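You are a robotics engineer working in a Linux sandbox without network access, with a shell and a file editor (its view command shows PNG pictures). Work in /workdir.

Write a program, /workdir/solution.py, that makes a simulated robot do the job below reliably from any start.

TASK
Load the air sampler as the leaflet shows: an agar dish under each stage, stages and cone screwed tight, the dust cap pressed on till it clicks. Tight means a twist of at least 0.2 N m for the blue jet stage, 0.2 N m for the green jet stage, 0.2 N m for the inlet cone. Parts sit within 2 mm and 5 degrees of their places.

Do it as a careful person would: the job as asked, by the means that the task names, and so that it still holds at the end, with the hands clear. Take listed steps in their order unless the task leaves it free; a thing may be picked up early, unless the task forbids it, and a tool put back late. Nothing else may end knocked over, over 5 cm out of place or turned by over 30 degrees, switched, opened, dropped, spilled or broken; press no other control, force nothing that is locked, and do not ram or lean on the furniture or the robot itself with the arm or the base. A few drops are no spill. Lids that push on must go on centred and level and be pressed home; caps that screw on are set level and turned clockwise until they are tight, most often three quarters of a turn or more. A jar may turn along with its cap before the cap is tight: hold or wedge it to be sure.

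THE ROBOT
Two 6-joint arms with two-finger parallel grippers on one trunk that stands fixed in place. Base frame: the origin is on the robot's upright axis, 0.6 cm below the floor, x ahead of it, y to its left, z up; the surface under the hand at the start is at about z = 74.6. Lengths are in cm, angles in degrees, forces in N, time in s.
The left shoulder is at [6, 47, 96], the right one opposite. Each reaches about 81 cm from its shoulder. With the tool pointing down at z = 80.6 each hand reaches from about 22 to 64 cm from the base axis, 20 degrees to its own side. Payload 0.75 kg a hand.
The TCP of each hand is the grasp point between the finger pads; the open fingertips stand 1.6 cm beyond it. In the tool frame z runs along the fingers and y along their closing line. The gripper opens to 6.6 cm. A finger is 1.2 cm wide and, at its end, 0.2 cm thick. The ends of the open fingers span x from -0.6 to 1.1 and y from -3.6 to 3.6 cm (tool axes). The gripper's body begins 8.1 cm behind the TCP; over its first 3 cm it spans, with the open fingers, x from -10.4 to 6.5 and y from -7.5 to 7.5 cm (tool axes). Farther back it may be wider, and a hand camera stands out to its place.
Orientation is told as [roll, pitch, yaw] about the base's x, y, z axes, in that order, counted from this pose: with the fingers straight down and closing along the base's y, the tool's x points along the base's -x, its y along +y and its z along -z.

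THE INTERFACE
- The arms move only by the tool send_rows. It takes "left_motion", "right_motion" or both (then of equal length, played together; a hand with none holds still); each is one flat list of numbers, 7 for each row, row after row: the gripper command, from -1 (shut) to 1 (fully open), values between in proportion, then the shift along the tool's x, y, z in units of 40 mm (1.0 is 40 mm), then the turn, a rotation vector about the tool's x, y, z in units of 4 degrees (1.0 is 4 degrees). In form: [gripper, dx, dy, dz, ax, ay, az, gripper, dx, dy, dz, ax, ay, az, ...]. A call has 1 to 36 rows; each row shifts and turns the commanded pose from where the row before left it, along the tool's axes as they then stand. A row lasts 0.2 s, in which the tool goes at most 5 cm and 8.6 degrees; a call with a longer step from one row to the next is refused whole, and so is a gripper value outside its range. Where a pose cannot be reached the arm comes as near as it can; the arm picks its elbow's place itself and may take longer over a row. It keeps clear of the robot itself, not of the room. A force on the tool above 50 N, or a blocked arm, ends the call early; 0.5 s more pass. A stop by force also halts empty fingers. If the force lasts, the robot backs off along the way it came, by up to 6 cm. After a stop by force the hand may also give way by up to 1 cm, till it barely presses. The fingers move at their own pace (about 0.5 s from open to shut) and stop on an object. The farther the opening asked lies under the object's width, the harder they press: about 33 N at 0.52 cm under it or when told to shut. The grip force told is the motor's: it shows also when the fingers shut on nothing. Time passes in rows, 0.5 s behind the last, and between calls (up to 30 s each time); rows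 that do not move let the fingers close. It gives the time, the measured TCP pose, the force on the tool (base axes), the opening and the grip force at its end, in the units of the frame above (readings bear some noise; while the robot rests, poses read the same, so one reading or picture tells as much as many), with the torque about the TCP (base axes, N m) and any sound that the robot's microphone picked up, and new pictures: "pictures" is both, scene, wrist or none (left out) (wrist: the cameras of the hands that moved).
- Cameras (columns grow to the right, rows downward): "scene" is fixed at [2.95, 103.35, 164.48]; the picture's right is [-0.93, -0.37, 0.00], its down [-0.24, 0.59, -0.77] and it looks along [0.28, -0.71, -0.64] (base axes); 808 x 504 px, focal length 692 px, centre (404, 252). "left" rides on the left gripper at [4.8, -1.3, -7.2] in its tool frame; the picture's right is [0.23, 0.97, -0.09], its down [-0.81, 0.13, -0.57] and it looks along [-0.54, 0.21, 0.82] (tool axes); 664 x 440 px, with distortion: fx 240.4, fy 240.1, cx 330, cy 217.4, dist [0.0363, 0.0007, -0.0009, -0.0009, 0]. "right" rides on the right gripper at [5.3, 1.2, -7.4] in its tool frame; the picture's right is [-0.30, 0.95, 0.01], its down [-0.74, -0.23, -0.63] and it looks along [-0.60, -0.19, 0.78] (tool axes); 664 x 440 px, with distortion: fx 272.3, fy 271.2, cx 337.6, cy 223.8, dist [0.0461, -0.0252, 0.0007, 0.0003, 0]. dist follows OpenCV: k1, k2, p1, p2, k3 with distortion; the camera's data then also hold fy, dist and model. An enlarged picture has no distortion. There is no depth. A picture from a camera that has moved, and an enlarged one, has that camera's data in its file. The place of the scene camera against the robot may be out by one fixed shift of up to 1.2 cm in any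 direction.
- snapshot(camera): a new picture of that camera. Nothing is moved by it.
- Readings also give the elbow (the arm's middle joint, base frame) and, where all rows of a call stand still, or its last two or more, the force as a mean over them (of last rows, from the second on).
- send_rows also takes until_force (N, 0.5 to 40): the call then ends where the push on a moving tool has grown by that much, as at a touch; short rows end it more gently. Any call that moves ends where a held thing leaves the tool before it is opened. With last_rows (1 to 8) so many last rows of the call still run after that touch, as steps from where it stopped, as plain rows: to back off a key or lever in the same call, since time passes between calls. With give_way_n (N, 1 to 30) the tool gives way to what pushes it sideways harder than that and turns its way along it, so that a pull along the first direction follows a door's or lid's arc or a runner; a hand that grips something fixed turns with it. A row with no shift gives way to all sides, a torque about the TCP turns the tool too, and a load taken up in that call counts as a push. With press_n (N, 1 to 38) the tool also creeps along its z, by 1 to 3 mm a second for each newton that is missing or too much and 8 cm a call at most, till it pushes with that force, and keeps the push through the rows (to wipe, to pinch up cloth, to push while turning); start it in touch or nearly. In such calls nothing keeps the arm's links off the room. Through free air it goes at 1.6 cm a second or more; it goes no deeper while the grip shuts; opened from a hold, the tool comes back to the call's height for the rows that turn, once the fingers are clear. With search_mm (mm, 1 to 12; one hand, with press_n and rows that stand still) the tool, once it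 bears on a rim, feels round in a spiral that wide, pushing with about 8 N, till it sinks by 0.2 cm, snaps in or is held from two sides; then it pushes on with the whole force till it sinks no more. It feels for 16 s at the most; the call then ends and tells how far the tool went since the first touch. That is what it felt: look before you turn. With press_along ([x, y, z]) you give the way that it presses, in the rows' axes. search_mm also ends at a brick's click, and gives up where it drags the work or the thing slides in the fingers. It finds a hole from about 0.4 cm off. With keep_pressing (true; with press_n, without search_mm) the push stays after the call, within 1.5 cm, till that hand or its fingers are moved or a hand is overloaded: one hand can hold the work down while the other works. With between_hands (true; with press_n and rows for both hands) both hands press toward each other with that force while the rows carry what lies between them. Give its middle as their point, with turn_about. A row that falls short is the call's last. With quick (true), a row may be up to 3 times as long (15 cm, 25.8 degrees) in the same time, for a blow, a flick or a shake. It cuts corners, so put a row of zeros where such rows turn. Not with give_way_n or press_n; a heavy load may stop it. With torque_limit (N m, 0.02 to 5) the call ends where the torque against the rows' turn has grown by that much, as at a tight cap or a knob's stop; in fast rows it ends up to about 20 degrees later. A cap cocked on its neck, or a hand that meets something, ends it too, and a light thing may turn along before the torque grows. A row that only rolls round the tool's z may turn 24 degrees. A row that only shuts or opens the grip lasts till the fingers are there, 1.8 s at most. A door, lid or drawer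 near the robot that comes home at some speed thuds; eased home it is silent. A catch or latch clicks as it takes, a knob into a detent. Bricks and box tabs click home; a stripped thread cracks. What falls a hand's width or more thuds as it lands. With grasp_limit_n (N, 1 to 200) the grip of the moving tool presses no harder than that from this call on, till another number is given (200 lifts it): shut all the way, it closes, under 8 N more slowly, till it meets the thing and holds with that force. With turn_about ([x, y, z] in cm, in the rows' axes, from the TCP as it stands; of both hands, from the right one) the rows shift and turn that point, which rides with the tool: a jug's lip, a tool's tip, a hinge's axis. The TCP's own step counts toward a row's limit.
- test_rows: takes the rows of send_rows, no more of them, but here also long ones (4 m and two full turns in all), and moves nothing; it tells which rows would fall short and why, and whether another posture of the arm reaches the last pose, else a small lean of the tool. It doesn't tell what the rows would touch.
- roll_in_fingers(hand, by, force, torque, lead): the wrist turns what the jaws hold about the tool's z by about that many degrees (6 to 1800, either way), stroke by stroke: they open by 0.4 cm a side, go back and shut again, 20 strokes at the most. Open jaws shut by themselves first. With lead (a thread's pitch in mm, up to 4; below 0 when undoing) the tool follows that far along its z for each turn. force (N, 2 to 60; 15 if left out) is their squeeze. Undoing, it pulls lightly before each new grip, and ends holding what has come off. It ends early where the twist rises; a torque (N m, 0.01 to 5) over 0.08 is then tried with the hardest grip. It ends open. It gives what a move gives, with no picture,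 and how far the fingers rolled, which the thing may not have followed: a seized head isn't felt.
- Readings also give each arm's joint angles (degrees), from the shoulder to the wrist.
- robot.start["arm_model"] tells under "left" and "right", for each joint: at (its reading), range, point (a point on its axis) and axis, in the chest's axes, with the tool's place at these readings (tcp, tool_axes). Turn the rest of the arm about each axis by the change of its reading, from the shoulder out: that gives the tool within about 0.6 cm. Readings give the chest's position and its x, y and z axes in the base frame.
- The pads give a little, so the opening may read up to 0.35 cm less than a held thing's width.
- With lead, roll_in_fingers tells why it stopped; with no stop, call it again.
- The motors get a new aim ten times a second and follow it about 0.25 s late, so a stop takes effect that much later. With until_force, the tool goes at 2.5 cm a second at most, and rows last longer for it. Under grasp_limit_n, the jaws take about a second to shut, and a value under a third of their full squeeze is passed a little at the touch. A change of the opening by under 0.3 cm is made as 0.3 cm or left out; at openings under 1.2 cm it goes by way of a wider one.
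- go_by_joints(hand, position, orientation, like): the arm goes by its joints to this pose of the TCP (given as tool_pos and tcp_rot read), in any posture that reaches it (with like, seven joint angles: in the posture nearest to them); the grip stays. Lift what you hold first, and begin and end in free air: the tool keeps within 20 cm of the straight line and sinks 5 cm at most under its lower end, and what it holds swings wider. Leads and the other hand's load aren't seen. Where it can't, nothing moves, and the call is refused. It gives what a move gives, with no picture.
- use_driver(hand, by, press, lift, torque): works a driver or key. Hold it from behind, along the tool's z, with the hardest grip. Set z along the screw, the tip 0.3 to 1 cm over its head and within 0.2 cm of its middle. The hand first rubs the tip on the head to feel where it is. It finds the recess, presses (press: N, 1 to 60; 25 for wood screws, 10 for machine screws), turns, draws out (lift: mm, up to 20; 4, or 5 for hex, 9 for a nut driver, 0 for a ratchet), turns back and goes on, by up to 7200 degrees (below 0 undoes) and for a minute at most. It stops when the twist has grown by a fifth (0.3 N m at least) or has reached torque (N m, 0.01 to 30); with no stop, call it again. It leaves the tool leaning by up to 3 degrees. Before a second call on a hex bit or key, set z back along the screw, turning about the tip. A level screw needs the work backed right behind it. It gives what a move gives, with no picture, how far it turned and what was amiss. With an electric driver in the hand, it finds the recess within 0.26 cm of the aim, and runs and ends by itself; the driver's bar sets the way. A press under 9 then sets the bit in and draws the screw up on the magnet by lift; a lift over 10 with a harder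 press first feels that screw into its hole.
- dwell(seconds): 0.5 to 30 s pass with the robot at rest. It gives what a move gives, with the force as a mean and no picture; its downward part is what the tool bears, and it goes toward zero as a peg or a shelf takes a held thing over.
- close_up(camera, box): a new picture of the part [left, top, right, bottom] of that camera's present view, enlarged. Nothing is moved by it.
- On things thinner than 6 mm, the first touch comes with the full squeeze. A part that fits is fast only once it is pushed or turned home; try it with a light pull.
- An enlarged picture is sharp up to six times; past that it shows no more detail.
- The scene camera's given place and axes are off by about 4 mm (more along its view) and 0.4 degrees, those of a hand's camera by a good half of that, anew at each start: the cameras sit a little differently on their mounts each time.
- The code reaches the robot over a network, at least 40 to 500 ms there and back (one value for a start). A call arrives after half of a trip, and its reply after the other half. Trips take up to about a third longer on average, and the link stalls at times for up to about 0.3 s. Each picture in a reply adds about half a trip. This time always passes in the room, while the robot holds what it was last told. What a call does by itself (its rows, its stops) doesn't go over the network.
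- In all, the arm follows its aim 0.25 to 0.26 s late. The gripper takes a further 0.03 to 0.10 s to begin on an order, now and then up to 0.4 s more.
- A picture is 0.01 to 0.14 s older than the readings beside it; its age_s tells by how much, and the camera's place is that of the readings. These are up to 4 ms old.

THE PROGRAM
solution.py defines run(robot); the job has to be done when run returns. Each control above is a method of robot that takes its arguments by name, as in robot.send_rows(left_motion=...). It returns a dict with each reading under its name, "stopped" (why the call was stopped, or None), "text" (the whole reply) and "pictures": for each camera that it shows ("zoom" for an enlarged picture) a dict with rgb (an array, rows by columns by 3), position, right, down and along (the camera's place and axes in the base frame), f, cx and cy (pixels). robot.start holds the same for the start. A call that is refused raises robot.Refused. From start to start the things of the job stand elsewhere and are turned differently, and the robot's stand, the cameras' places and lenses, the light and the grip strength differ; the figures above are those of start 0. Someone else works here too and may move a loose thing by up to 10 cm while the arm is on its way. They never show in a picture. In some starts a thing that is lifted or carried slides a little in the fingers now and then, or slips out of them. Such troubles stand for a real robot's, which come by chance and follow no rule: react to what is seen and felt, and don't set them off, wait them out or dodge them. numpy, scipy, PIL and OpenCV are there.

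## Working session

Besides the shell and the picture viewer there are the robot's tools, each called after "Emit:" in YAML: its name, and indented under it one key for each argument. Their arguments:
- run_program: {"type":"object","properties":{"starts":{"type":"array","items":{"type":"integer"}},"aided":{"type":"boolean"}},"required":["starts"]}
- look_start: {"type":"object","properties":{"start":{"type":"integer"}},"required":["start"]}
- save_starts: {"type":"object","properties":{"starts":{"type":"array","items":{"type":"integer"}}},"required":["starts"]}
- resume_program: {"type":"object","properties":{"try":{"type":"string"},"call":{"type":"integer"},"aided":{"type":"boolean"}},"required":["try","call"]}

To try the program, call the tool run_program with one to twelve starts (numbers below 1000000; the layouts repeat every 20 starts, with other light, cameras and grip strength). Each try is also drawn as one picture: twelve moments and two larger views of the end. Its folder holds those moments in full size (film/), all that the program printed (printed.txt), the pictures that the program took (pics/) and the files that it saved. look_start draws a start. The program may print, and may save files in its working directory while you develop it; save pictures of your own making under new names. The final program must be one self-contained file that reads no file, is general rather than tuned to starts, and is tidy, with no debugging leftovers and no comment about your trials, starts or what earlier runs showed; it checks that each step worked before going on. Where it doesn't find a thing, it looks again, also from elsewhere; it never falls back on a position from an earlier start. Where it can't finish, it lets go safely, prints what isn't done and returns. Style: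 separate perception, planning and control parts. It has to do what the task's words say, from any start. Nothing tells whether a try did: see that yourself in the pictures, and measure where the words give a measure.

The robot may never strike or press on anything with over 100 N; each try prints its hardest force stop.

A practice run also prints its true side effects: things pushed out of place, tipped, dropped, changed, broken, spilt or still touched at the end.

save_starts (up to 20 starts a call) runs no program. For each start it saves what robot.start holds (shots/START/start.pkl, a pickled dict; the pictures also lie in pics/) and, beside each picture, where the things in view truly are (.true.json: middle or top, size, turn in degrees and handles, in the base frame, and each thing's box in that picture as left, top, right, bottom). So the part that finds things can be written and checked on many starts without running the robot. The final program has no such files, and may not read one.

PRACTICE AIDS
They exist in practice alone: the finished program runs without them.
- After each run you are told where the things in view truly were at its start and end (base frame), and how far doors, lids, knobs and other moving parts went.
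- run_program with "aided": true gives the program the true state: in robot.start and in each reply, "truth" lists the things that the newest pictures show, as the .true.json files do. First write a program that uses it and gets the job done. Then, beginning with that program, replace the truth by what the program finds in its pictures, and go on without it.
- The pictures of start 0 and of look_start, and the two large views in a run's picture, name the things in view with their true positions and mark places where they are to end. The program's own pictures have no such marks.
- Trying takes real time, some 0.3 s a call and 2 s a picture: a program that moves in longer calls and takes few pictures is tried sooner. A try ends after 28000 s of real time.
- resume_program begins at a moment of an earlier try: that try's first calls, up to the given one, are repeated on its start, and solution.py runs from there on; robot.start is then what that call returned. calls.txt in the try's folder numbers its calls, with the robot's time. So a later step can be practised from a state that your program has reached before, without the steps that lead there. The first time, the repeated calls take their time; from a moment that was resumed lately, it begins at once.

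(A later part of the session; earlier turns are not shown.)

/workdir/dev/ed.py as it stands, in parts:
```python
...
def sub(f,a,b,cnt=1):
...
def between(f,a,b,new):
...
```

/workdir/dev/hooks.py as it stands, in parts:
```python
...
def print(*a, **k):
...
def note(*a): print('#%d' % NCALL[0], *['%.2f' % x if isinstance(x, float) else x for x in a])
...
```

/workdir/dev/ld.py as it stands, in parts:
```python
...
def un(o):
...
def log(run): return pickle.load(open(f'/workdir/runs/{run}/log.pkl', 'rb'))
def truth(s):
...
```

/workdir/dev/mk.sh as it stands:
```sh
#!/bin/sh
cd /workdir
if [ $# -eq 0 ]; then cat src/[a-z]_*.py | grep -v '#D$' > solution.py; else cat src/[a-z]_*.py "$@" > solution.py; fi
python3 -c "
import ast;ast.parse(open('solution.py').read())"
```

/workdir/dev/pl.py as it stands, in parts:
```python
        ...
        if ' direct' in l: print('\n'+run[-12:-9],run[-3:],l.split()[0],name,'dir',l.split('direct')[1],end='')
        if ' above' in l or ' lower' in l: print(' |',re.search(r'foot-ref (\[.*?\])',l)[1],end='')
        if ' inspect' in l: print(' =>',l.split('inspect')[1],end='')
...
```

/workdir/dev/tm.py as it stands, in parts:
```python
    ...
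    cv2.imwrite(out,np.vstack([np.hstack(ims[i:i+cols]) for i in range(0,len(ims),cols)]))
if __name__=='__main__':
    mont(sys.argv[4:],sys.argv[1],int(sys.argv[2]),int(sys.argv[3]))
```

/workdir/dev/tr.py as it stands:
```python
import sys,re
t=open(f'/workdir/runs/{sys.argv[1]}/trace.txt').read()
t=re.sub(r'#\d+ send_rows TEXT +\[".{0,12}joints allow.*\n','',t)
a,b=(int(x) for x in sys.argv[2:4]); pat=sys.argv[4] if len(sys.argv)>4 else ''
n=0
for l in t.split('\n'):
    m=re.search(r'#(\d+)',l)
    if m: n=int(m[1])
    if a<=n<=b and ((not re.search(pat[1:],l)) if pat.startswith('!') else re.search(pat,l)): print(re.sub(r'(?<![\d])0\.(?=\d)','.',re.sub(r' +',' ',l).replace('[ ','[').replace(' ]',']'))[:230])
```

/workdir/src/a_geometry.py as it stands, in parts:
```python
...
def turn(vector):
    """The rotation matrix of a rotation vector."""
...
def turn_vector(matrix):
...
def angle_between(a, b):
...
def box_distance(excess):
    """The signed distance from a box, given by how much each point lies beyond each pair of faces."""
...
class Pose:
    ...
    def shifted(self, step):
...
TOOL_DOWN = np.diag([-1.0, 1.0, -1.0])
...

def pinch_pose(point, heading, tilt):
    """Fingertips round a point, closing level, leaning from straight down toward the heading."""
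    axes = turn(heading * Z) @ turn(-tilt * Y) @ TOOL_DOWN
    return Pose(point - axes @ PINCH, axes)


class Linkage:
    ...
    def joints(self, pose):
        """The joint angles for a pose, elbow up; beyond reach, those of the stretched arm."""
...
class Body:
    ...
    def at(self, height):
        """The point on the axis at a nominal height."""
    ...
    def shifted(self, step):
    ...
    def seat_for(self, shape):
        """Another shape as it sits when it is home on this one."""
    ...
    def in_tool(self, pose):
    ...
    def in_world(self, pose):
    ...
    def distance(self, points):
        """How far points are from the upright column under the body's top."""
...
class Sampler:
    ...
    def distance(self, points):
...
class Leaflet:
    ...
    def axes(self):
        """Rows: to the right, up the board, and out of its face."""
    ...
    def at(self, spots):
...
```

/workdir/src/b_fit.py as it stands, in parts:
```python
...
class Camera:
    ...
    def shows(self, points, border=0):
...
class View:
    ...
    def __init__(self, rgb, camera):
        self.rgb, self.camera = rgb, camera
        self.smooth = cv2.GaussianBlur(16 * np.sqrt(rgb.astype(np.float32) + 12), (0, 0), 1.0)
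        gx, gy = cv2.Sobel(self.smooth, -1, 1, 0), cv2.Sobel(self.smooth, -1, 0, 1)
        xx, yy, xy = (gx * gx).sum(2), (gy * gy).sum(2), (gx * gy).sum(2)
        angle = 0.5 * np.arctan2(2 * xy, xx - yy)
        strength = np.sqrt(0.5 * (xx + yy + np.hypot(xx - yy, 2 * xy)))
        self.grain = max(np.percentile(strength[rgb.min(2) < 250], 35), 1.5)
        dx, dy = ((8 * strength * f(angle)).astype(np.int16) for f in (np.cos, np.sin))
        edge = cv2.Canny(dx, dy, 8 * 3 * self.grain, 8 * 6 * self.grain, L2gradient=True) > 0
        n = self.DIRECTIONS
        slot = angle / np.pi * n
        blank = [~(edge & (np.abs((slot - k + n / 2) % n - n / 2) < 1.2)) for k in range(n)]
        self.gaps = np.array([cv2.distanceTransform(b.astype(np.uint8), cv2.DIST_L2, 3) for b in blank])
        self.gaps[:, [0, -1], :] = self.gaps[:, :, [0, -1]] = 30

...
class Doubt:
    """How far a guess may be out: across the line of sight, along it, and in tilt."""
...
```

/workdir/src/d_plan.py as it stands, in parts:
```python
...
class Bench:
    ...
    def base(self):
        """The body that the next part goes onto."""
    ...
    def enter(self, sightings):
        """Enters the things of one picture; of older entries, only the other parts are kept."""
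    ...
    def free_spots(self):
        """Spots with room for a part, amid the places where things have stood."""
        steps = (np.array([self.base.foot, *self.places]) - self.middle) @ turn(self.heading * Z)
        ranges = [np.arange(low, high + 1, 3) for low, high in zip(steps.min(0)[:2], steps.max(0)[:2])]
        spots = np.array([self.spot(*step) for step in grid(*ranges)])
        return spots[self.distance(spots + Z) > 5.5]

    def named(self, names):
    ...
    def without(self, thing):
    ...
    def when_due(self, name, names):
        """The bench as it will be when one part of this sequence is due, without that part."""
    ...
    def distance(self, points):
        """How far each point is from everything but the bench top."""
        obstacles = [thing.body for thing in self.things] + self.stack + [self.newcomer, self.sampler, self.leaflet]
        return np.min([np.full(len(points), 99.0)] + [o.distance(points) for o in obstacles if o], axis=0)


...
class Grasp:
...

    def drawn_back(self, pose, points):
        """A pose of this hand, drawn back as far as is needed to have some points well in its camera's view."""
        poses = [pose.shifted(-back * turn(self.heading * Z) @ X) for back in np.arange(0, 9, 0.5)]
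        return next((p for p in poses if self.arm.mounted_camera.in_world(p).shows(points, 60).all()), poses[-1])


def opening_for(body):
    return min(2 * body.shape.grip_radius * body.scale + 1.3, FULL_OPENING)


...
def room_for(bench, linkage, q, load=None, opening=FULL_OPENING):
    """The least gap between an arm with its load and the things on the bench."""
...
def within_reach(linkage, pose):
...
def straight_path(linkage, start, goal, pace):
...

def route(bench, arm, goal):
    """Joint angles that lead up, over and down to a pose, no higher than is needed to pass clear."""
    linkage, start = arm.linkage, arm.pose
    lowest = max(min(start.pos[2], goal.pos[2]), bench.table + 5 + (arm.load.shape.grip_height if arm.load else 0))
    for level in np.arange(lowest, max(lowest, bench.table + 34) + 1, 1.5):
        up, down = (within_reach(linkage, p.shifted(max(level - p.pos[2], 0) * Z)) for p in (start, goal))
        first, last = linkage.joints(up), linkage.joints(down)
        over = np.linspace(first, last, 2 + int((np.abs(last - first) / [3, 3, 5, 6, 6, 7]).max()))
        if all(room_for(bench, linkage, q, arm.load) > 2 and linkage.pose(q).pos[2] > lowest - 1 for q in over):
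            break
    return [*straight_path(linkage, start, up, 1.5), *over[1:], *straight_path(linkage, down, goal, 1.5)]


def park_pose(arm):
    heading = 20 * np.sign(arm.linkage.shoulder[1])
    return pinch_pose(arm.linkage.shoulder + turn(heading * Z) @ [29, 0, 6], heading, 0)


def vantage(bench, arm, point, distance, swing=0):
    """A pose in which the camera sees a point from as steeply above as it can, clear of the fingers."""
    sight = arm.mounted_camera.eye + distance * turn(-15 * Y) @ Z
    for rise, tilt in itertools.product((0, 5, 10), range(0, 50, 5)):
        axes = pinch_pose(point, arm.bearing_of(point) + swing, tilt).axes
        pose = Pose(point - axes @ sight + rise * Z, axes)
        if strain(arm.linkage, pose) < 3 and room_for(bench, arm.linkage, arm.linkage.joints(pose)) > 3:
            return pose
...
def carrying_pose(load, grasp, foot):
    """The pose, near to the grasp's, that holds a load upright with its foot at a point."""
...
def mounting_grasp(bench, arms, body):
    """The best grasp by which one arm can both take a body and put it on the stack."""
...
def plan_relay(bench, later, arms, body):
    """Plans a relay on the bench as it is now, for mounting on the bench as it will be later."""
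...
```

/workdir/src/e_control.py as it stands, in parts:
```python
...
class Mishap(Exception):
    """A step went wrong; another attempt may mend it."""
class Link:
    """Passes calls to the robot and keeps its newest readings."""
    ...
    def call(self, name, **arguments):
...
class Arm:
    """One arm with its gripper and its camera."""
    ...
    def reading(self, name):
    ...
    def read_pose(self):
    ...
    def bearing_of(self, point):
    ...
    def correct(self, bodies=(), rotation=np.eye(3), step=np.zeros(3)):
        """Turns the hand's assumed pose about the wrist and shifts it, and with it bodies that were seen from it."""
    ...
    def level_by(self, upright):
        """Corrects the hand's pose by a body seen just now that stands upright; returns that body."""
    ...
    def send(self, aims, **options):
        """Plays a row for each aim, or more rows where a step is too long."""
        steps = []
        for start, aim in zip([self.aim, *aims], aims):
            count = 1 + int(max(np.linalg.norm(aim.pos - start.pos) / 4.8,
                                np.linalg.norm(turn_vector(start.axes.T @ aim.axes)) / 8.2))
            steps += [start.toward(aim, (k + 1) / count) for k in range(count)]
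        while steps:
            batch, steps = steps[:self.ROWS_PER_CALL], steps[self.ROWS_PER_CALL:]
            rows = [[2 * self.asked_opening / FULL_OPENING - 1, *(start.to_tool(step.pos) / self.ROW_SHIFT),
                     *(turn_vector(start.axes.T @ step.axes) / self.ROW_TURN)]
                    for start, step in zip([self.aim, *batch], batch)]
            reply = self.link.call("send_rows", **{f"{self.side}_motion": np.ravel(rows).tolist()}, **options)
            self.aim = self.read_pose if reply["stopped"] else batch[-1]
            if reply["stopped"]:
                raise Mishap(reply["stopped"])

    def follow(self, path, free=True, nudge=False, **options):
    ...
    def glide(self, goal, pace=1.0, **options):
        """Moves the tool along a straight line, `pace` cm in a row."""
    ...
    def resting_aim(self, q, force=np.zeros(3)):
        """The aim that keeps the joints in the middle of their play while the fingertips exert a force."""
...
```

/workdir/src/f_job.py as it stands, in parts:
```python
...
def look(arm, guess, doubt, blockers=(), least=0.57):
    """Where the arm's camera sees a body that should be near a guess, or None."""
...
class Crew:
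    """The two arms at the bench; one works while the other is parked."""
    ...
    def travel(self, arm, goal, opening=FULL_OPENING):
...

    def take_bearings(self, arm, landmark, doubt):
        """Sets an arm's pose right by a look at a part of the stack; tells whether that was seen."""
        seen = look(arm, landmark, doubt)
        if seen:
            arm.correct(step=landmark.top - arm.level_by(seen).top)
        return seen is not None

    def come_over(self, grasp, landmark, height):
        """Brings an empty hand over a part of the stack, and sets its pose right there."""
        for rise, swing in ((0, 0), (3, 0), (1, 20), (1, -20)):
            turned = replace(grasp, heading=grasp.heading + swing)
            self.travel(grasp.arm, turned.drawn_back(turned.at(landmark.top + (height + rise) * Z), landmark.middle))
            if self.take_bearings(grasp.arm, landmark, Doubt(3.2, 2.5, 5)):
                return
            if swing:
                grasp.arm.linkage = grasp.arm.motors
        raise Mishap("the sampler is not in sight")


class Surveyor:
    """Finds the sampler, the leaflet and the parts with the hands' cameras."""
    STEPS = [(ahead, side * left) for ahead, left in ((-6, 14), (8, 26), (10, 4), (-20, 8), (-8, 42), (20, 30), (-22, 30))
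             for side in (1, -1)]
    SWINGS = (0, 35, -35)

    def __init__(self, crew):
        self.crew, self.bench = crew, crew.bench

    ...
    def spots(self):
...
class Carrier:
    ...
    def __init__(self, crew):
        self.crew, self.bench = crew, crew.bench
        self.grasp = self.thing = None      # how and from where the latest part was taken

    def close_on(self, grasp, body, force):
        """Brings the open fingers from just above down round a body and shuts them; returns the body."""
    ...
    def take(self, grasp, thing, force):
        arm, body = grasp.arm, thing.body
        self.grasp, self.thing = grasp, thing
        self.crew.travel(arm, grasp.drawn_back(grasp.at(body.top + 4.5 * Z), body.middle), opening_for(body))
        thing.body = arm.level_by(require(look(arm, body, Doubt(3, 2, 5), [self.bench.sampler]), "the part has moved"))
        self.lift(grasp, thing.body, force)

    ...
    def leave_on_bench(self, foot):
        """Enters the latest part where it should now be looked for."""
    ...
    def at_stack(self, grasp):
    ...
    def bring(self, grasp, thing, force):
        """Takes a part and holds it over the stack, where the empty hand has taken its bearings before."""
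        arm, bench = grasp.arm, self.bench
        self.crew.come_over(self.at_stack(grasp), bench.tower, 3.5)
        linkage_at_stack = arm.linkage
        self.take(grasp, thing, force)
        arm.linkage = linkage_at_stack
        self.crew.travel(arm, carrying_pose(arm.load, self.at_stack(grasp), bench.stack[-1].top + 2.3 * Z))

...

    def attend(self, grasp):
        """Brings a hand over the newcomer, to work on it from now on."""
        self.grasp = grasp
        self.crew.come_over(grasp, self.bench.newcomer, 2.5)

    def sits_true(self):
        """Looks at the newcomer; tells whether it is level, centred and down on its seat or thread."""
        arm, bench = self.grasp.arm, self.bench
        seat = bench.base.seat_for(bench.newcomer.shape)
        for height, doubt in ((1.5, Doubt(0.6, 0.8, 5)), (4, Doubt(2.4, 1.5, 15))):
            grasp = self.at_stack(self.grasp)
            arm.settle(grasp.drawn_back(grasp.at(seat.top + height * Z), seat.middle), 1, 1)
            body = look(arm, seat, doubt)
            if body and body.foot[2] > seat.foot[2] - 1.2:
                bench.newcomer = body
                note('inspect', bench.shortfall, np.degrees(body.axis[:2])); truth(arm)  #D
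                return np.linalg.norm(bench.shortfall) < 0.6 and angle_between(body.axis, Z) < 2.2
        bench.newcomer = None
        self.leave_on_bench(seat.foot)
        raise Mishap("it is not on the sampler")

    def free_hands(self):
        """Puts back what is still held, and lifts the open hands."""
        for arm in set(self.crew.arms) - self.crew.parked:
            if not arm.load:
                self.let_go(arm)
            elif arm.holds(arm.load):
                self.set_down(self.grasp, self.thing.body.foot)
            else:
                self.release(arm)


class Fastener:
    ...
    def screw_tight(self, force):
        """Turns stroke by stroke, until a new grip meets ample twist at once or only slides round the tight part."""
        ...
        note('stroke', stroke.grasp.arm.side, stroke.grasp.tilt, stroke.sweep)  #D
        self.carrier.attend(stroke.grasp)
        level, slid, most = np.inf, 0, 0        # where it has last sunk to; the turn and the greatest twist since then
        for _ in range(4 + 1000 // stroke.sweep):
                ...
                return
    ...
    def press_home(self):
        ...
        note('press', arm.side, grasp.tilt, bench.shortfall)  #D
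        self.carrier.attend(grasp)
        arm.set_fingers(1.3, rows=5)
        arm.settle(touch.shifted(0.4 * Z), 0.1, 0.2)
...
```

```bash
cd /workdir && cp -r src dev/src_v3 && cat dev/ed.py && cat > /tmp/e.py <<'EOF'
exec(open('/workdir/dev/ed.py').read())
sub('a','''def pinch_pose(point, heading, tilt):''','''def trunk_distance(points):
    """How far points are from the platform that carries the arms."""
    return box_distance(points[:, [0, 2]] - [17.2, 86])


def pinch_pose(point, heading, tilt):''')
sub('d','''[np.full(len(points), 99.0)] + [o.distance''','''[trunk_distance(points)] + [o.distance''')
sub('d','''        return spots[self.distance(spots + Z) > 5.5]''','''        return spots[(self.distance(spots + Z) > 5.5) & (trunk_distance(spots) > 11)]''')
between('d','''    def drawn_back(self, pose, points):''','''def opening_for''','''    def viewing(self, body, height):
        """This hand over a body, drawn back until its camera has the body well in view and sees its side."""
        for back in np.arange(0, 9, 0.5):
            pose = self.at(body.top + turn(self.heading * Z) @ [-back, 0, height])
            camera = self.arm.mounted_camera.in_world(pose)
            if camera.shows(body.middle, 60) and angle_between(camera.eye - body.middle, Z) > 33:
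                break
        return pose


''')
between('d','''def route(bench, arm, goal):''','''def park_pose''','''def route(bench, arm, goal):
    """Joint angles that lead up, over and down to a pose. A load is kept low, so that it can't fall far."""
    def clear(pose):
        return room_for(bench, linkage, linkage.joints(pose), arm.load) > 2

    def at_level(pose, level):
        return within_reach(linkage, pose.shifted((level - pose.pos[2]) * Z))

    linkage, start = arm.linkage, arm.pose
    lowest = max(min(start.pos[2], goal.pos[2]), bench.table + 4 + (arm.load.shape.grip_height if arm.load else 1))
    levels = np.arange(lowest, max(lowest, bench.table + 34) + 1)
    for level in levels:
        first, last = (linkage.joints(at_level(pose, max(level, pose.pos[2]))) for pose in (start, goal))
        count = 2 + int((np.abs(last - first) / [3, 3, 5, 6, 6, 7]).max() * (2 if arm.load else 1))
        over = [linkage.pose(q) for q in np.linspace(first, last, count)]
        if all(clear(pose) and pose.pos[2] > lowest - 1 for pose in over):
            break
    if arm.load:
        needed = [next((z for z in levels if z >= pose.pos[2] or clear(at_level(pose, z))), level) for pose in over]
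        over = [at_level(pose, max(needed[max(k - 1, 0):k + 2])) for k, pose in enumerate(over)]
    poses = [start, *over, goal]
    return [q for here, there in zip(poses, poses[1:]) for q in straight_path(linkage, here, there, 3)]


''')
sub('e','''            if reply["stopped"]:
                raise Mishap(reply["stopped"])
''','''            if "out of reach" in reply["text"]:
                self.renew_aim()
                raise Mishap("the hand fell short of its goal")
            if reply["stopped"]:
                raise Mishap(reply["stopped"])

    def renew_aim(self):
        """Gives the motors a known aim just above the hand, after rows that did not get to theirs."""
        self.aim = self.resting_aim(self.joints)
        aim = within_reach(self.motors, self.aim.shifted(Z))
        angles = Rotation.from_matrix(aim.axes @ TOOL_DOWN).as_euler("xyz", degrees=True)
        self.link.call("go_by_joints", hand=self.side, position=aim.pos.tolist(), orientation=angles.tolist(),
                       like=self.reading("joint angles").tolist())
        self.aim = aim
''')
between('f','''    def take_bearings(self, arm, landmark, doubt):''','''class Surveyor''','''    def take_bearings(self, arm, landmark, doubt):
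        """Sets an arm's pose right by a look at a part of the stack; returns that part as it was seen, or None."""
        seen = look(arm, landmark, doubt)
        if seen:
            arm.correct(step=landmark.top - arm.level_by(seen).top)
        return seen

    def come_over(self, grasp, landmark, height):
        """Brings an empty hand over a part of the stack, and sets its pose right until a look confirms it."""
        arm, landmark = grasp.arm, replace(landmark, axis=Z)
        for rise, swing in ((0, 0), (-1, 0), (2, 0), (0, 20), (-1, 20), (0, -20), (-1, -20)):
            self.travel(arm, replace(grasp, heading=grasp.heading + swing).viewing(landmark, height + rise))
            seen = self.take_bearings(arm, landmark, Doubt(3.2, 2.5, 5))
            if seen and angle_between(seen.axis, Z) < 1.5:
                return
            if swing and not seen:
                arm.linkage = arm.motors
        raise Mishap("the sampler is not in sight")


''')
sub('f','''grasp.drawn_back(grasp.at(body.top + 4.5 * Z), body.middle)''','''grasp.viewing(body, 4.5)''')
sub('f','''        self.grasp = self.thing = None      # how and from where the latest part was taken
''','''        self.grasp = self.thing = None      # how and from where the latest part was taken
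        self.linkage_at_stack = None        # of the arm that took it, as set right over the stack
''')
sub('f','''        linkage_at_stack = arm.linkage
        self.take(grasp, thing, force)
        arm.linkage = linkage_at_stack
''','''        self.linkage_at_stack = arm.linkage
        self.take(grasp, thing, force)
        arm.linkage = self.linkage_at_stack
''')
between('f','''    def attend(self, grasp):''','''    def free_hands''','''    def sits_true(self):
        """Looks at the newcomer; tells whether it is level, centred and down on its seat or thread."""
        arm, bench = self.grasp.arm, self.bench
        arm.linkage, seat = self.linkage_at_stack, bench.base.seat_for(bench.newcomer.shape)
        for height, doubt in ((2.2, Doubt(0.6, 0.8, 5)), (4, Doubt(2.4, 1.5, 15))):
            self.crew.travel(arm, self.at_stack(self.grasp).viewing(seat, height))
            body = look(arm, seat, doubt)
            if body and body.foot[2] > seat.foot[2] - 1.2:
                bench.newcomer = body
                note('inspect', bench.shortfall, np.degrees(body.axis[:2])); truth(arm)  #D
                return np.linalg.norm(bench.shortfall) < 0.6 and angle_between(body.axis, Z) < 2.2
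        bench.newcomer = None
        self.leave_on_bench(seat.foot)
        raise Mishap("it is not on the sampler")

''')
sub('f','''        self.carrier.attend(stroke.grasp)
''','''        self.crew.come_over(stroke.grasp, bench.newcomer, 3.2)
''')
sub('f','''        self.carrier.attend(grasp)
''','''        self.crew.come_over(grasp, bench.newcomer, 3.2)
''')
sub('b','''        self.grain = max(np.percentile(strength[rgb.min(2) < 250], 35), 1.5)''','''        self.grain = max(np.percentile(np.r_[0, strength[rgb.min(2) < 250]], 35), 1.5)''')
sub('b','''        self.gaps = np.array([cv2.distanceTransform(b.astype(np.uint8), cv2.DIST_L2, 3) for b in blank])''','''        self.gaps = np.minimum([cv2.distanceTransform(b.astype(np.uint8), cv2.DIST_L2, 3) for b in blank], 999)''')
EOF
python3 /tmp/e.py && grep -n "drawn_back\|attend" src/*.py dev/t_plan.py; cat > /tmp/probe.py <<'EOF'

def run(robot):
    np.set_printoptions(precision=2, suppress=True)
    link = Link(robot); arm = Arm(link, "right")
    print([k for k in link.readings if k.startswith('right')])
    home = pinch_pose(np.array([36, -12, 92.]), 20, 20)
    def check():
        arm.send([home.shifted(3 * Z)] * 2); arm.send([home] * 3); print(arm.read_pose.pos - home.pos, turn_vector(arm.read_pose.axes @ home.axes.T))
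    check()
    for goal in (pinch_pose(np.array([21, -12, 79.]), 0, 28), pinch_pose(np.array([66, -12, 96.]), 30, 0)):
        try: arm.glide(goal.shifted(8 * X * (goal.pos[0] < 30))); arm.send([goal] * 3)
        except Mishap as m: print(m, link.readings['text'][:200].replace('\n', '|'))
        arm.send([arm.aim.shifted(5 * X * np.sign(36 - goal.pos[0]))])
        check()
EOF
sh dev/mk.sh /tmp/probe.py
```

```text
import glob
def sub(f,a,b,cnt=1):
    f=glob.glob(f'/workdir/src/{f}_*.py')[0] if len(f)==1 else f
    s=open(f).read(); assert a in s,(f,a); open(f,'w').write(s.replace(a,b,cnt))
def between(f,a,b,new):
    f=glob.glob(f'/workdir/src/{f}_*.py')[0] if len(f)==1 else f
    s=open(f).read(); i=s.index(a); j=s.index(b,i+1) if b else len(s); open(f,'w').write(s[:i]+new+s[j:])
```

Emit:
run_program:
  starts: [111]
  aided: true

```text
start 111: the program ran to its end; ended at 28 s after 14 calls; force stops 0; side effects: none; picture: runs/022_start111/film.png
truly, at the start (base frame, cm): brown agar dish middle [61.3, 18.6, 75.1], turned 67.0 degrees; yellow agar dish middle [31.6, 9.9, 75.1], turned 53.0 degrees; red agar dish middle [47.7, 12.2, 75.1], turned 77.0 degrees; blue jet stage middle [41.2, -5.3, 76.2], turned -92.0 degrees; green jet stage middle [59.7, -29.3, 76.2], turned 53.0 degrees; inlet cone middle [51.3, -18.4, 77.1], turned 50.0 degrees; orange dust cap middle [49.5, -38.7, 75.2], turned 81.0 degrees
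truly, at the end (base frame, cm): brown agar dish middle [61.3, 18.6, 75.1], turned 67.0 degrees; yellow agar dish middle [31.6, 9.9, 75.1], turned 53.0 degrees; red agar dish middle [47.7, 12.2, 75.1], turned 77.0 degrees; blue jet stage middle [41.2, -5.3, 76.2], turned -92.0 degrees; green jet stage middle [59.7, -29.3, 76.2], turned 53.0 degrees; inlet cone middle [51.3, -18.4, 77.1], turned 50.0 degrees; orange dust cap middle [49.5, -38.7, 75.2], turned 81.0 degrees
['right_tool_pos', 'right_tcp_rot', 'right_wrist_force', 'right_ft_torque', 'right_gripper_width', 'right_grasp_force', 'right_joint angles', 'right_elbow']
[0.08 0.02 0.72] [ 0.28 -0.22 -0.03]
the hand fell short of its goal time_s: 10.1|left_tool_pos: [34.1, 9.48, 98.49]|left_tcp_rot: [0.8, 0.6, -0.1]|left_wrist_force: [-3.7, 4.6, -2.4]|left_ft_torque: [-0.16, -0.16, 0.0]|left_gripper_width: 6.59|left_grasp_force: 0.0|le
[-0.2  -0.18 -0.4 ] [-0.56  0.43 -0.03]
the hand fell short of its goal time_s: 23.0|left_tool_pos: [34.1, 9.48, 98.49]|left_tcp_rot: [0.8, 0.6, -0.1]|left_wrist_force: [-4.8, 4.8, -2.8]|left_ft_torque: [-0.11, -0.15, -0.05]|left_gripper_width: 6.59|left_grasp_force: 0.1|
[-0.06 -0.02 -0.19] [-0.59  0.53 -0.03]
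```

```bash
cd /workdir && cat dev/t_plan.py | head -60; time python3 dev/t_plan.py 2>&1 | cut -c1-210 | tail -22
```

```text
exec(open('/workdir/dev/ld.py').read())
class R: start=pickle.load(open('/workdir/shots/13/start.pkl','rb'))
def setup(x,y,h,scale,table,leaf):
    c=Crew(R); b=c.bench; b.table,b.scale=table,scale
    so=Body(SOCKET,np.array([x,y,table+6*scale]),Z,scale); b.sampler=Sampler(so,h); b.stack=[so]; b.middle,b.heading=so.foot,h
    b.leaflet=Leaflet(b.spot(*leaf),h,1.0); return c,b
if sys.argv[1]=='stack':
  for x,y in ((44,0),(48,0),(52,0),(55,0),(58,0),(55,6),(37,48)):
    c,b=setup(x,y,0 if y<40 else 50,1.08,75.5,(20,0)); out=[]
    for sh in (DISH,STAGE,DISH,STAGE,DISH,CONE,CAP):
        m=[t for t in TILTS if mounting_cost(b,c.arms[0],sh,t)<np.inf]
        b.newcomer=b.base.seat_for(sh); s=plan_stroke(b,c.arms) if sh is not DISH else None
        out.append('%s:%s'%(m[:1],s and (s.grasp.tilt,s.sweep))); b.accept_newcomer()
    print(x,y,*out)
else:
    c,b=setup(37,48,42,.94,74.4,(22,4)); b.leaflet=Leaflet(np.array([57,63,74.4]),50,1); b.heading=50
    P={'brown agar dish':(40.4,59.6),'blue jet stage':(49.5,55.8),'yellow agar dish':(48.5,15.8),'green jet stage':(53.6,39.5),'red agar dish':(28.9,43.1),'inlet cone':(40.9,24.8),'dust cap':(31.4,79.1)}
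    b.enter([(Body(PARTS[n].shape,np.r_[p,74.4],Z,.94),PARTS[n].chroma*np.exp(1j*np.radians(PARTS[n].hue))) for n,p in P.items()])
    for n in P:
        t=b.named(list(P))[n]; g=mounting_grasp(b.when_due(n,list(P)),c.arms,t.body); t0=time.time()
        r=plan_relay(b.without(t),b.when_due(n,list(P)),c.arms,t.body)
        print(n,g and (g.arm.side,g.tilt,round(g.heading),round(g.cost,1)),r and r.foot,round(time.time()-t0,1))
    print([vantage(b,c.nearest_arm(s),s,36) is not None for s in Surveyor(c).spots])
Traceback (most recent call last):
  File "/workdir/dev/t_plan.py", line 7, in <module>
    if sys.argv[1]=='stack':
       ~~~~~~~~^^^
IndexError: list index out of range
real	0m0.657s
user	0m0.595s
sys	0m0.089s
```

```bash
cd /workdir && cat > dev/t_route.py <<'EOF'
exec(open('/workdir/dev/ld.py').read())
class R: start=pickle.load(open('/workdir/shots/13/start.pkl','rb'))
def load_bench(run):
    e=[e for e in log(run) if e[0]=='bench'][0]; c=Crew(R); b=c.bench
    b.sampler,b.leaflet,b.table,b.scale=un(e[2]),un(e[3]),e[4],e[5]; b.stack=[b.sampler.socket]; b.middle,b.heading=b.sampler.socket.foot,b.leaflet.heading
    b.enter([tuple(x) for x in un(e[1])]); return c,b,e[6]
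def put(arm,pose):
    arm.link.readings[arm.side+'_tool_pos']=pose.pos; arm.link.readings[arm.side+'_tcp_rot']=Rotation.from_matrix(pose.axes@TOOL_DOWN).as_euler('xyz',degrees=True)
if __name__=='__main__':
 for run in sys.argv[1:]:
    c,b,order=load_bench(run)
    for n in order:
        t=b.named(order)[n]; later=b.when_due(n,order); g=mounting_grasp(later,c.arms,t.body)
        if not g:
            r=plan_relay(b.without(t),later,c.arms,t.body); print(n,'relay',r and r.foot); t.body=replace(t.body,foot=r.foot); g=mounting_grasp(later,c.arms,t.body)
        a=g.arm; p=g.at(t.body.grip_point); a.load=t.body.in_tool(p); put(a,p.shifted(2.5*Z)); t0=time.time()
        goal=carrying_pose(a.load,replace(g,heading=a.bearing_of(b.base.foot)),later.stack[-1].top+2.3*Z)
        Q=route(later,a,goal); F=np.array([a.load.in_world(a.linkage.pose(q)).foot for q in Q])
        fine=[q for q0,q1 in zip(Q,Q[1:]) for q in np.linspace(q0,q1,4)]
        print(n[:3],g.tilt,'%.1fs'%(time.time()-t0),'room %.1f'%min(room_for(later,a.linkage,q,a.load) for q in fine),' '.join('%.0f'%z for z in F[:,2]-b.table)); a.load=None
EOF
python3 dev/t_route.py 020_start111 020_start104 | cut -c1-200
```

```text
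brown agar dish relay [29.16  0.52 74.38]
bro 24 0.3s room 2.3 2 2 2 3 4 5 6 6 6 6 6 6 7 8 8 9 10 10 10 10 10 11 10
blu 24 0.2s room 2.1 3 3 5 8 9 9 10 11 11 11 11 11 11 11 11 11
yel 28 0.3s room 2.3 3 3 3 3 3 3 3 3 5 8 8 9 11 12 13 13 13 13 13 12
gre 28 0.4s room 2.3 3 3 3 3 3 3 4 5 7 8 8 9 9 9 10 12 14 14 14 14 14 14 14 13
red agar dish relay [29.86 -8.95 74.38]
red 28 0.7s room 2.3 2 2 2 2 2 2 2 2 2 2 2 2 2 2 2 3 5 7 9 11 13 14 14 15 15 15 15 15 15 15 15 15 15 15
inl 28 0.4s room 1.2 5 7 9 9 9 9 9 9 11 13 15 16 17 17 17 17 17 17 17 17 17 17 16
dus 28 0.8s room 2.2 3 3 3 3 3 3 3 3 3 3 3 3 3 3 3 3 3 4 5 5 6 7 8 9 11 14 16 17 19 20 20 20 20 20 20 20
red 24 0.2s room 2.2 3 3 3 4 5 6 7 8 8 8 8 9 10 10 10 10 10 10 10 9
blu 18 0.2s room 0.8 5 8 8 8 8 9 9 10 10 11 11 11 11 11 11 11 11 11 11 11 11 10
bro 24 0.5s room 2.1 3 3 3 3 3 3 3 3 3 3 3 3 3 3 3 5 7 8 8 8 8 8 8 8 8 8 8 9 9 11 12 12 12 12 12 12 12 12
gre 24 0.7s room 2.3 3 3 3 3 3 3 3 3 3 3 3 3 3 3 3 3 3 3 3 3 3 3 3 3 3 3 3 3 3 4 5 7 8 9 9 9 9 11 13 14 14 14 14 14 14 14 13
yel 32 0.6s room 2.3 3 3 3 3 3 3 3 3 3 3 3 3 3 3 3 3 3 3 3 4 5 7 8 9 9 9 11 14 15 15 15 15 15 15 15 14
inl 18 0.2s room 2.2 3 3 5 8 8 8 9 11 13 15 16 16 16 16 16 16 15
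dus 18 0.3s room 2.3 3 5 7 9 11 12 14 15 17 18 18 19 19 19 19 19 19 19
```

```bash
cd /workdir && sh dev/mk.sh dev/hooks.py && rm -rf runs/00* runs/01[0-6]*
```

```text
(no output)
```

Emit:
run_program:
  starts: [104,108,111,106,107,109,110,112]
  aided: true

```text
start 104: the program ran to its end; ended at 1354 s after 685 calls; force stops 0; side effects: none; picture: runs/023_start104/film.png
truly, at the start (base frame, cm): red agar dish middle [40.2, 10.3, 74.8], turned -14.0 degrees; brown agar dish middle [45.7, -41.3, 74.8], turned -135.0 degrees; yellow agar dish middle [46.9, 21.8, 74.8], turned 7.0 degrees; blue jet stage middle [53.0, -5.5, 75.8], turned -17.0 degrees; green jet stage middle [26.6, -38.8, 75.8], turned 146.0 degrees; inlet cone middle [51.7, -21.7, 76.7], turned 147.0 degrees; orange dust cap middle [30.2, -2.7, 74.9], turned 144.0 degrees
truly, at the end (base frame, cm): yellow agar dish middle [44.1, -7.3, 86.7], turned 65.0 degrees; blue jet stage middle [44.0, -7.3, 82.1], turned -161.0 degrees; green jet stage middle [44.0, -7.3, 84.7], turned -179.0 degrees; inlet cone middle [44.0, -7.3, 88.1], turned -32.0 degrees; orange dust cap middle [44.0, -7.3, 90.3], turned 109.0 degrees
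#639 CAUGHT
#685 The sampler is loaded.

start 108: the program ran to its end; ended at 1360 s after 680 calls; force stops 0; side effects: none; picture: runs/023_start108/film.png
truly, at the start (base frame, cm): brown agar dish middle [59.1, 22.1, 74.5], turned 16.0 degrees; yellow agar dish middle [61.2, 39.0, 74.5], turned -160.0 degrees; red agar dish middle [52.7, -2.8, 74.5], turned 133.0 degrees; blue jet stage middle [61.0, -22.7, 75.6], turned -121.0 degrees; green jet stage middle [36.5, -21.4, 75.6], turned -170.0 degrees; inlet cone middle [61.2, 9.9, 76.5], turned 86.0 degrees; orange dust cap middle [37.2, 4.0, 74.7], turned 70.0 degrees
truly, at the end (base frame, cm): blue jet stage middle [46.0, 9.8, 82.0], turned -62.0 degrees; green jet stage middle [46.0, 9.8, 84.6], turned 113.0 degrees; inlet cone middle [46.0, 9.8, 88.2], turned 172.0 degrees; orange dust cap middle [46.0, 9.8, 90.4], turned 50.0 degrees; crusted electrode middle [47.9, -87.2, 74.7], turned -82.0 degrees
#680 The sampler is loaded.

start 111: the program ran to its end; ended at 1782 s after 926 calls; force stops 0; side effects: none; picture: runs/023_start111/film.png
truly, at the start (base frame, cm): brown agar dish middle [61.3, 18.6, 75.1], turned 67.0 degrees; yellow agar dish middle [31.6, 9.9, 75.1], turned 53.0 degrees; red agar dish middle [47.7, 12.2, 75.1], turned 77.0 degrees; blue jet stage middle [41.2, -5.3, 76.2], turned -92.0 degrees; green jet stage middle [59.7, -29.3, 76.2], turned 53.0 degrees; inlet cone middle [51.3, -18.4, 77.1], turned 50.0 degrees; orange dust cap middle [49.5, -38.7, 75.2], turned 81.0 degrees
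truly, at the end (base frame, cm): brown agar dish middle [54.9, -6.4, 82.1], turned -83.0 degrees; yellow agar dish middle [55.0, -6.4, 84.8], turned 27.0 degrees; red agar dish middle [55.0, -6.4, 87.5], turned -46.0 degrees; blue jet stage middle [54.9, -6.4, 82.7], turned 103.0 degrees; green jet stage middle [54.9, -6.4, 85.4], turned -160.0 degrees; inlet cone middle [54.9, -6.4, 89.1], turned 172.0 degrees; orange dust cap middle [54.9, -6.4, 91.4], turned -156.0 degrees
#335 RESEAT
#891 CAUGHT
#926 The sampler is loaded.

start 106: the program ran to its end; ended at 1013 s after 569 calls; force stops 0; side effects: none; picture: runs/023_start106/film.png
truly, at the start (base frame, cm): red agar dish middle [56.3, 22.9, 74.6], turned -54.0 degrees; brown agar dish middle [57.0, 33.5, 74.6], turned 168.0 degrees; yellow agar dish middle [49.3, 34.1, 74.6], turned -138.0 degrees; blue jet stage middle [33.7, 2.7, 75.8], turned -148.0 degrees; green jet stage middle [32.6, 19.1, 75.8], turned 118.0 degrees; inlet cone middle [51.5, -6.1, 76.8], turned 56.0 degrees; orange dust cap middle [43.2, -3.1, 74.7], turned -32.0 degrees
truly, at the end (base frame, cm): blue jet stage middle [47.0, 15.0, 82.9], turned 50.0 degrees; green jet stage middle [47.0, 15.0, 85.8], turned -110.0 degrees; inlet cone middle [47.0, 15.0, 89.7], turned -80.0 degrees; orange dust cap middle [47.0, 15.0, 92.2], turned -52.0 degrees; crusted electrode middle [51.3, -82.0, 74.7], turned -80.0 degrees
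#515 CAUGHT
#526 CAUGHT
#569 The sampler is loaded.

start 107: the program ran to its end; ended at 1563 s after 780 calls; force stops 0; side effects: none; picture: runs/023_start107/film.png
truly, at the start (base frame, cm): yellow agar dish middle [58.1, 35.0, 74.7], turned 123.0 degrees; red agar dish middle [42.2, 23.3, 74.7], turned 0.0 degrees; brown agar dish middle [41.6, 36.1, 74.7], turned -100.0 degrees; blue jet stage middle [40.2, -2.1, 75.8], turned 161.0 degrees; green jet stage middle [36.9, -13.2, 75.8], turned 110.0 degrees; inlet cone middle [62.1, 2.9, 76.7], turned -150.0 degrees; orange dust cap middle [60.9, 14.7, 74.8], turned -148.0 degrees
truly, at the end (base frame, cm): blue jet stage middle [50.6, 10.5, 82.3], turned 64.0 degrees; green jet stage middle [50.6, 10.5, 85.0], turned 39.0 degrees; inlet cone middle [50.6, 10.5, 88.7], turned 54.0 degrees; orange dust cap middle [50.6, 10.5, 91.0], turned -168.0 degrees
#68 inlet cone: the part has moved
#237 blue jet stage: stopped in row 4 (left hand): the held thing left the tool; the commanded pose is now the measured one
#780 The sampler is loaded.

start 109: the program ran to its end; ended at 1411 s after 803 calls; force stops 0; side effects: none; picture: runs/023_start109/film.png
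truly, at the start (base frame, cm): red agar dish middle [35.6, -2.4, 74.3], turned -70.0 degrees; brown agar dish middle [49.0, 15.6, 74.3], turned 157.0 degrees; yellow agar dish middle [72.7, -28.6, 74.3], turned -139.0 degrees; blue jet stage middle [52.3, -23.8, 75.4], turned 89.0 degrees; green jet stage middle [45.9, -35.3, 75.4], turned -127.0 degrees; inlet cone middle [62.9, -2.3, 76.4], turned -93.0 degrees; orange dust cap middle [40.5, 25.0, 74.4], turned 46.0 degrees
truly, at the end (base frame, cm): blue jet stage middle [48.8, -5.8, 82.3], turned -153.0 degrees; green jet stage middle [48.8, -5.8, 85.2], turned 141.0 degrees; inlet cone middle [48.8, -5.8, 89.0], turned 94.0 degrees; orange dust cap middle [48.8, -5.8, 91.4], turned 138.0 degrees
#803 The sampler is loaded.

start 110: the program ran to its end; ended at 1449 s after 834 calls; force stops 0; side effects: none; picture: runs/023_start110/film.png
truly, at the start (base frame, cm): brown agar dish middle [61.6, 11.8, 75.5], turned 100.0 degrees; yellow agar dish middle [65.8, 24.8, 75.5], turned -55.0 degrees; red agar dish middle [29.9, 5.4, 75.5], turned -114.0 degrees; blue jet stage middle [56.6, -18.4, 76.7], turned -52.0 degrees; green jet stage middle [41.6, 3.8, 76.7], turned -170.0 degrees; inlet cone middle [40.2, -14.7, 77.7], turned -53.0 degrees; orange dust cap middle [55.4, -31.5, 75.7], turned 0.0 degrees
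truly, at the end (base frame, cm): yellow agar dish middle [51.2, -1.1, 86.0], turned -102.0 degrees; blue jet stage middle [51.2, -1.2, 83.7], turned -166.0 degrees; green jet stage middle [51.2, -1.2, 86.6], turned 137.0 degrees; inlet cone middle [51.2, -1.2, 90.5], turned -81.0 degrees; orange dust cap middle [51.2, -1.2, 93.0], turned 112.0 degrees
#43 brown agar dish: the part has moved
#80 RESEAT
#785 CAUGHT
#795 CAUGHT
#834 The sampler is loaded.

start 112: the program ran to its end; ended at 1239 s after 660 calls; force stops 0; side effects: none; picture: runs/023_start112/film.png
truly, at the start (base frame, cm): brown agar dish middle [44.0, 14.2, 73.7], turned 109.0 degrees; yellow agar dish middle [57.4, 1.7, 73.7], turned 63.0 degrees; red agar dish middle [33.5, -1.4, 73.7], turned 146.0 degrees; blue jet stage middle [35.6, -27.0, 74.8], turned 22.0 degrees; green jet stage middle [46.5, -44.0, 74.8], turned 62.0 degrees; inlet cone middle [58.2, -19.4, 75.8], turned -20.0 degrees; orange dust cap middle [53.4, -35.9, 73.8], turned 31.0 degrees
truly, at the end (base frame, cm): yellow agar dish middle [45.5, -12.0, 83.6], turned 68.0 degrees; blue jet stage middle [45.5, -12.0, 81.5], turned -22.0 degrees; green jet stage middle [45.5, -12.0, 84.2], turned 37.0 degrees; inlet cone middle [45.5, -12.0, 87.9], turned -178.0 degrees; orange dust cap middle [45.5, -12.0, 90.2], turned 141.0 degrees
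#615 CAUGHT
#660 The sampler is loaded.
```

```bash
cd /workdir && for r in "023_start106 500 545" "023_start110 775 808" "023_start112 605 630" "023_start104 630 655" "023_start111 880 905"; do set -- $r; echo $1; python3 dev/tr.py $1 $2 $3 'above|lower|direct|CAUGHT|inspect' | sed -E 's/ T \[.*w/ w/; s/foot-ref//' | cut -c1-110; done
```

```text
023_start106
#508 direct [.02 .01 -.02]
#509 above  [-.01 -.04 .41] tilt [.21 .2] F [0. -0. 3.] w 3.14 9.9
#511 lower  [-.04 -.07 .09] tilt [.06 .52] F [1. -2. 6.] w 3.14 9.8
#513 lower  [-.04 -0. -.12] tilt [2.67 -1.24] F [-2. 3. 7.] w 3.14 10.0
#515 lower  [-.08 .01 -1.06] tilt [3.04 -1.22] F [-4. 5. 3.] w 3.14 9.5
CAUGHT
#519 direct [-.05 .01 0.]
#522 above  [-.1 -.01 .22] tilt [.13 .17] F [8. -7. -2.] w 3.14 10.1
#524 lower  [-.1 -.03 -.01] tilt [.24 .4] F [3. -1. 6.] w 3.14 9.3
#526 lower  [-.08 .02 -.35] tilt [3.93 -2.58] F [2. -0. 4.] w 3.14 9.8
CAUGHT
#530 direct [.01 0. -.01]
#535 above  [-.14 .07 .31] tilt [.02 .27] F [11. -7. -2.] w 3.14 9.9
#537 lower  [-.18 -.03 .01] tilt [-.06 .65] F [3. -0. 6.] w 3.14 10.0
#539 lower  [-.07 .1 -.71] tilt [-.12 .74] F [4. -2. 6.] w 3.14 9.8
#541 lower  [-.08 .06 -1.11] tilt [-.36 .72] F [2. -0. 5.] w 3.14 10.1
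#545 inspect [-.03 -.01 .16] [.01 -.04]
023_start110
#777 direct [-.01 .02 .02]
#781 above  [.01 -.05 .28] tilt [-.01 .23] F [11. 10. -1.] w 3.07 10.2
#783 lower  [-.02 -0. -.06] tilt [-.06 .2] F [0. 0. 4.] w 3.07 10.1
#785 lower  [.26 -.12 -.76] tilt [-8.93 -3.28] F [-10. -8. 0.] w 3.04 9.5
CAUGHT
#789 direct [.05 -.04 -.04]
#791 above  [.04 .05 .13] tilt [.04 .02] F [15. 15. 0.] w 2.99 9.7
#793 lower  [.08 -.01 -.11] tilt [.52 .6] F [0. 1. 4.] w 2.99 9.9
#795 lower  [.01 0. -.67] tilt [4.36 4.11] F [2. 2. 5.] w 2.99 9.4
CAUGHT
#799 direct [.03 -.03 .04]
#805 above  [-.06 -.04 .12] tilt [.04 .2] F [5. 4. -1.] w 2.94 9.5
#807 lower  [-.03 -.01 -.01] tilt [.79 .49] F [1. 2. 3.] w 2.94 9.5
023_start112
#611 above  [.06 -.03 .28] tilt [-.02 -.01] F [-1. -1. -3.] w 2.94 9.6
#613 lower  [.23 .03 .15] tilt [-.49 -.22] F [1. 1. 4.] w 2.94 9.7
#615 lower  [.18 .06 -.06] tilt [2.31 2.72] F [2. 2. 8.] w 2.92 9.9
CAUGHT
#619 direct [.04 -.01 .02]
#624 above  [-.1 -.08 .15] tilt [.18 -.01] F [-5. -4. 2.] w 2.92 9.6
#626 lower  [-.04 -.16 -.09] tilt [-.17 .15] F [-1. -2. 3.] w 2.92 10.4
#628 lower  [-.03 -.1 -.68] tilt [-.79 -1.16] F [-6. -5. 0.] w 2.94 9.8
#630 lower  [-.04 -.04 -1.08] tilt [-.8 -1.26] F [2. 1. 6.] w 2.94 10.2
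023_start104
#635 above  [.02 .02 .39] tilt [-.05 -.11] F [-3. -3. 2.] w 2.77 9.8
#637 lower  [-0. .08 -.08] tilt [-.01 -.19] F [-6. -6. 2.] w 2.77 10.7
#639 lower  [-.04 -.06 -.69] tilt [4.47 4.58] F [-3. -2. 3.] w 2.77 9.6
CAUGHT
#643 direct [-.03 .03 -.03]
#653 above  [-.03 -.08 .28] tilt [-.18 .24] F [3. 3. 0.] w 2.77 10.2
#655 lower  [-.06 -.02 -.05] tilt [-.23 -.02] F [-1. -1. 2.] w 2.77 10.0
023_start111
#880 direct [.03 -.03 0.]
#885 above  [.05 -.01 .31] tilt [-.16 -.08] F [-13. -10. -3.] w 2.92 10.0
#887 lower  [.11 -.19 0.] tilt [-.05 .53] F [3. 1. 5.] w 2.92 10.0
#889 lower  [.17 -.02 -.09] tilt [2.81 .43] F [7. 4. 8.] w 2.92 9.4
#891 lower  [.1 .07 -.21] tilt [7.85 5.42] F [8. 8. 10.] w 2.89 9.9
CAUGHT
#895 direct [.04 -.12 -.03]
#899 above  [-.05 -.02 .4] tilt [.18 -.28] F [-2. -1. -2.] w 2.89 9.8
#901 lower  [-.05 -.13 -.07] tilt [-.13 -.27] F [0. 2. 4.] w 2.89 9.7
#903 lower  [-.07 -.05 -.64] tilt [-1.53 -1.44] F [-3. -2. 2.] w 2.89 10.0
#905 lower  [.03 -.02 -1.04] tilt [-1.38 -1.55] F [-2. -2. 4.] w 2.89 9.8
```

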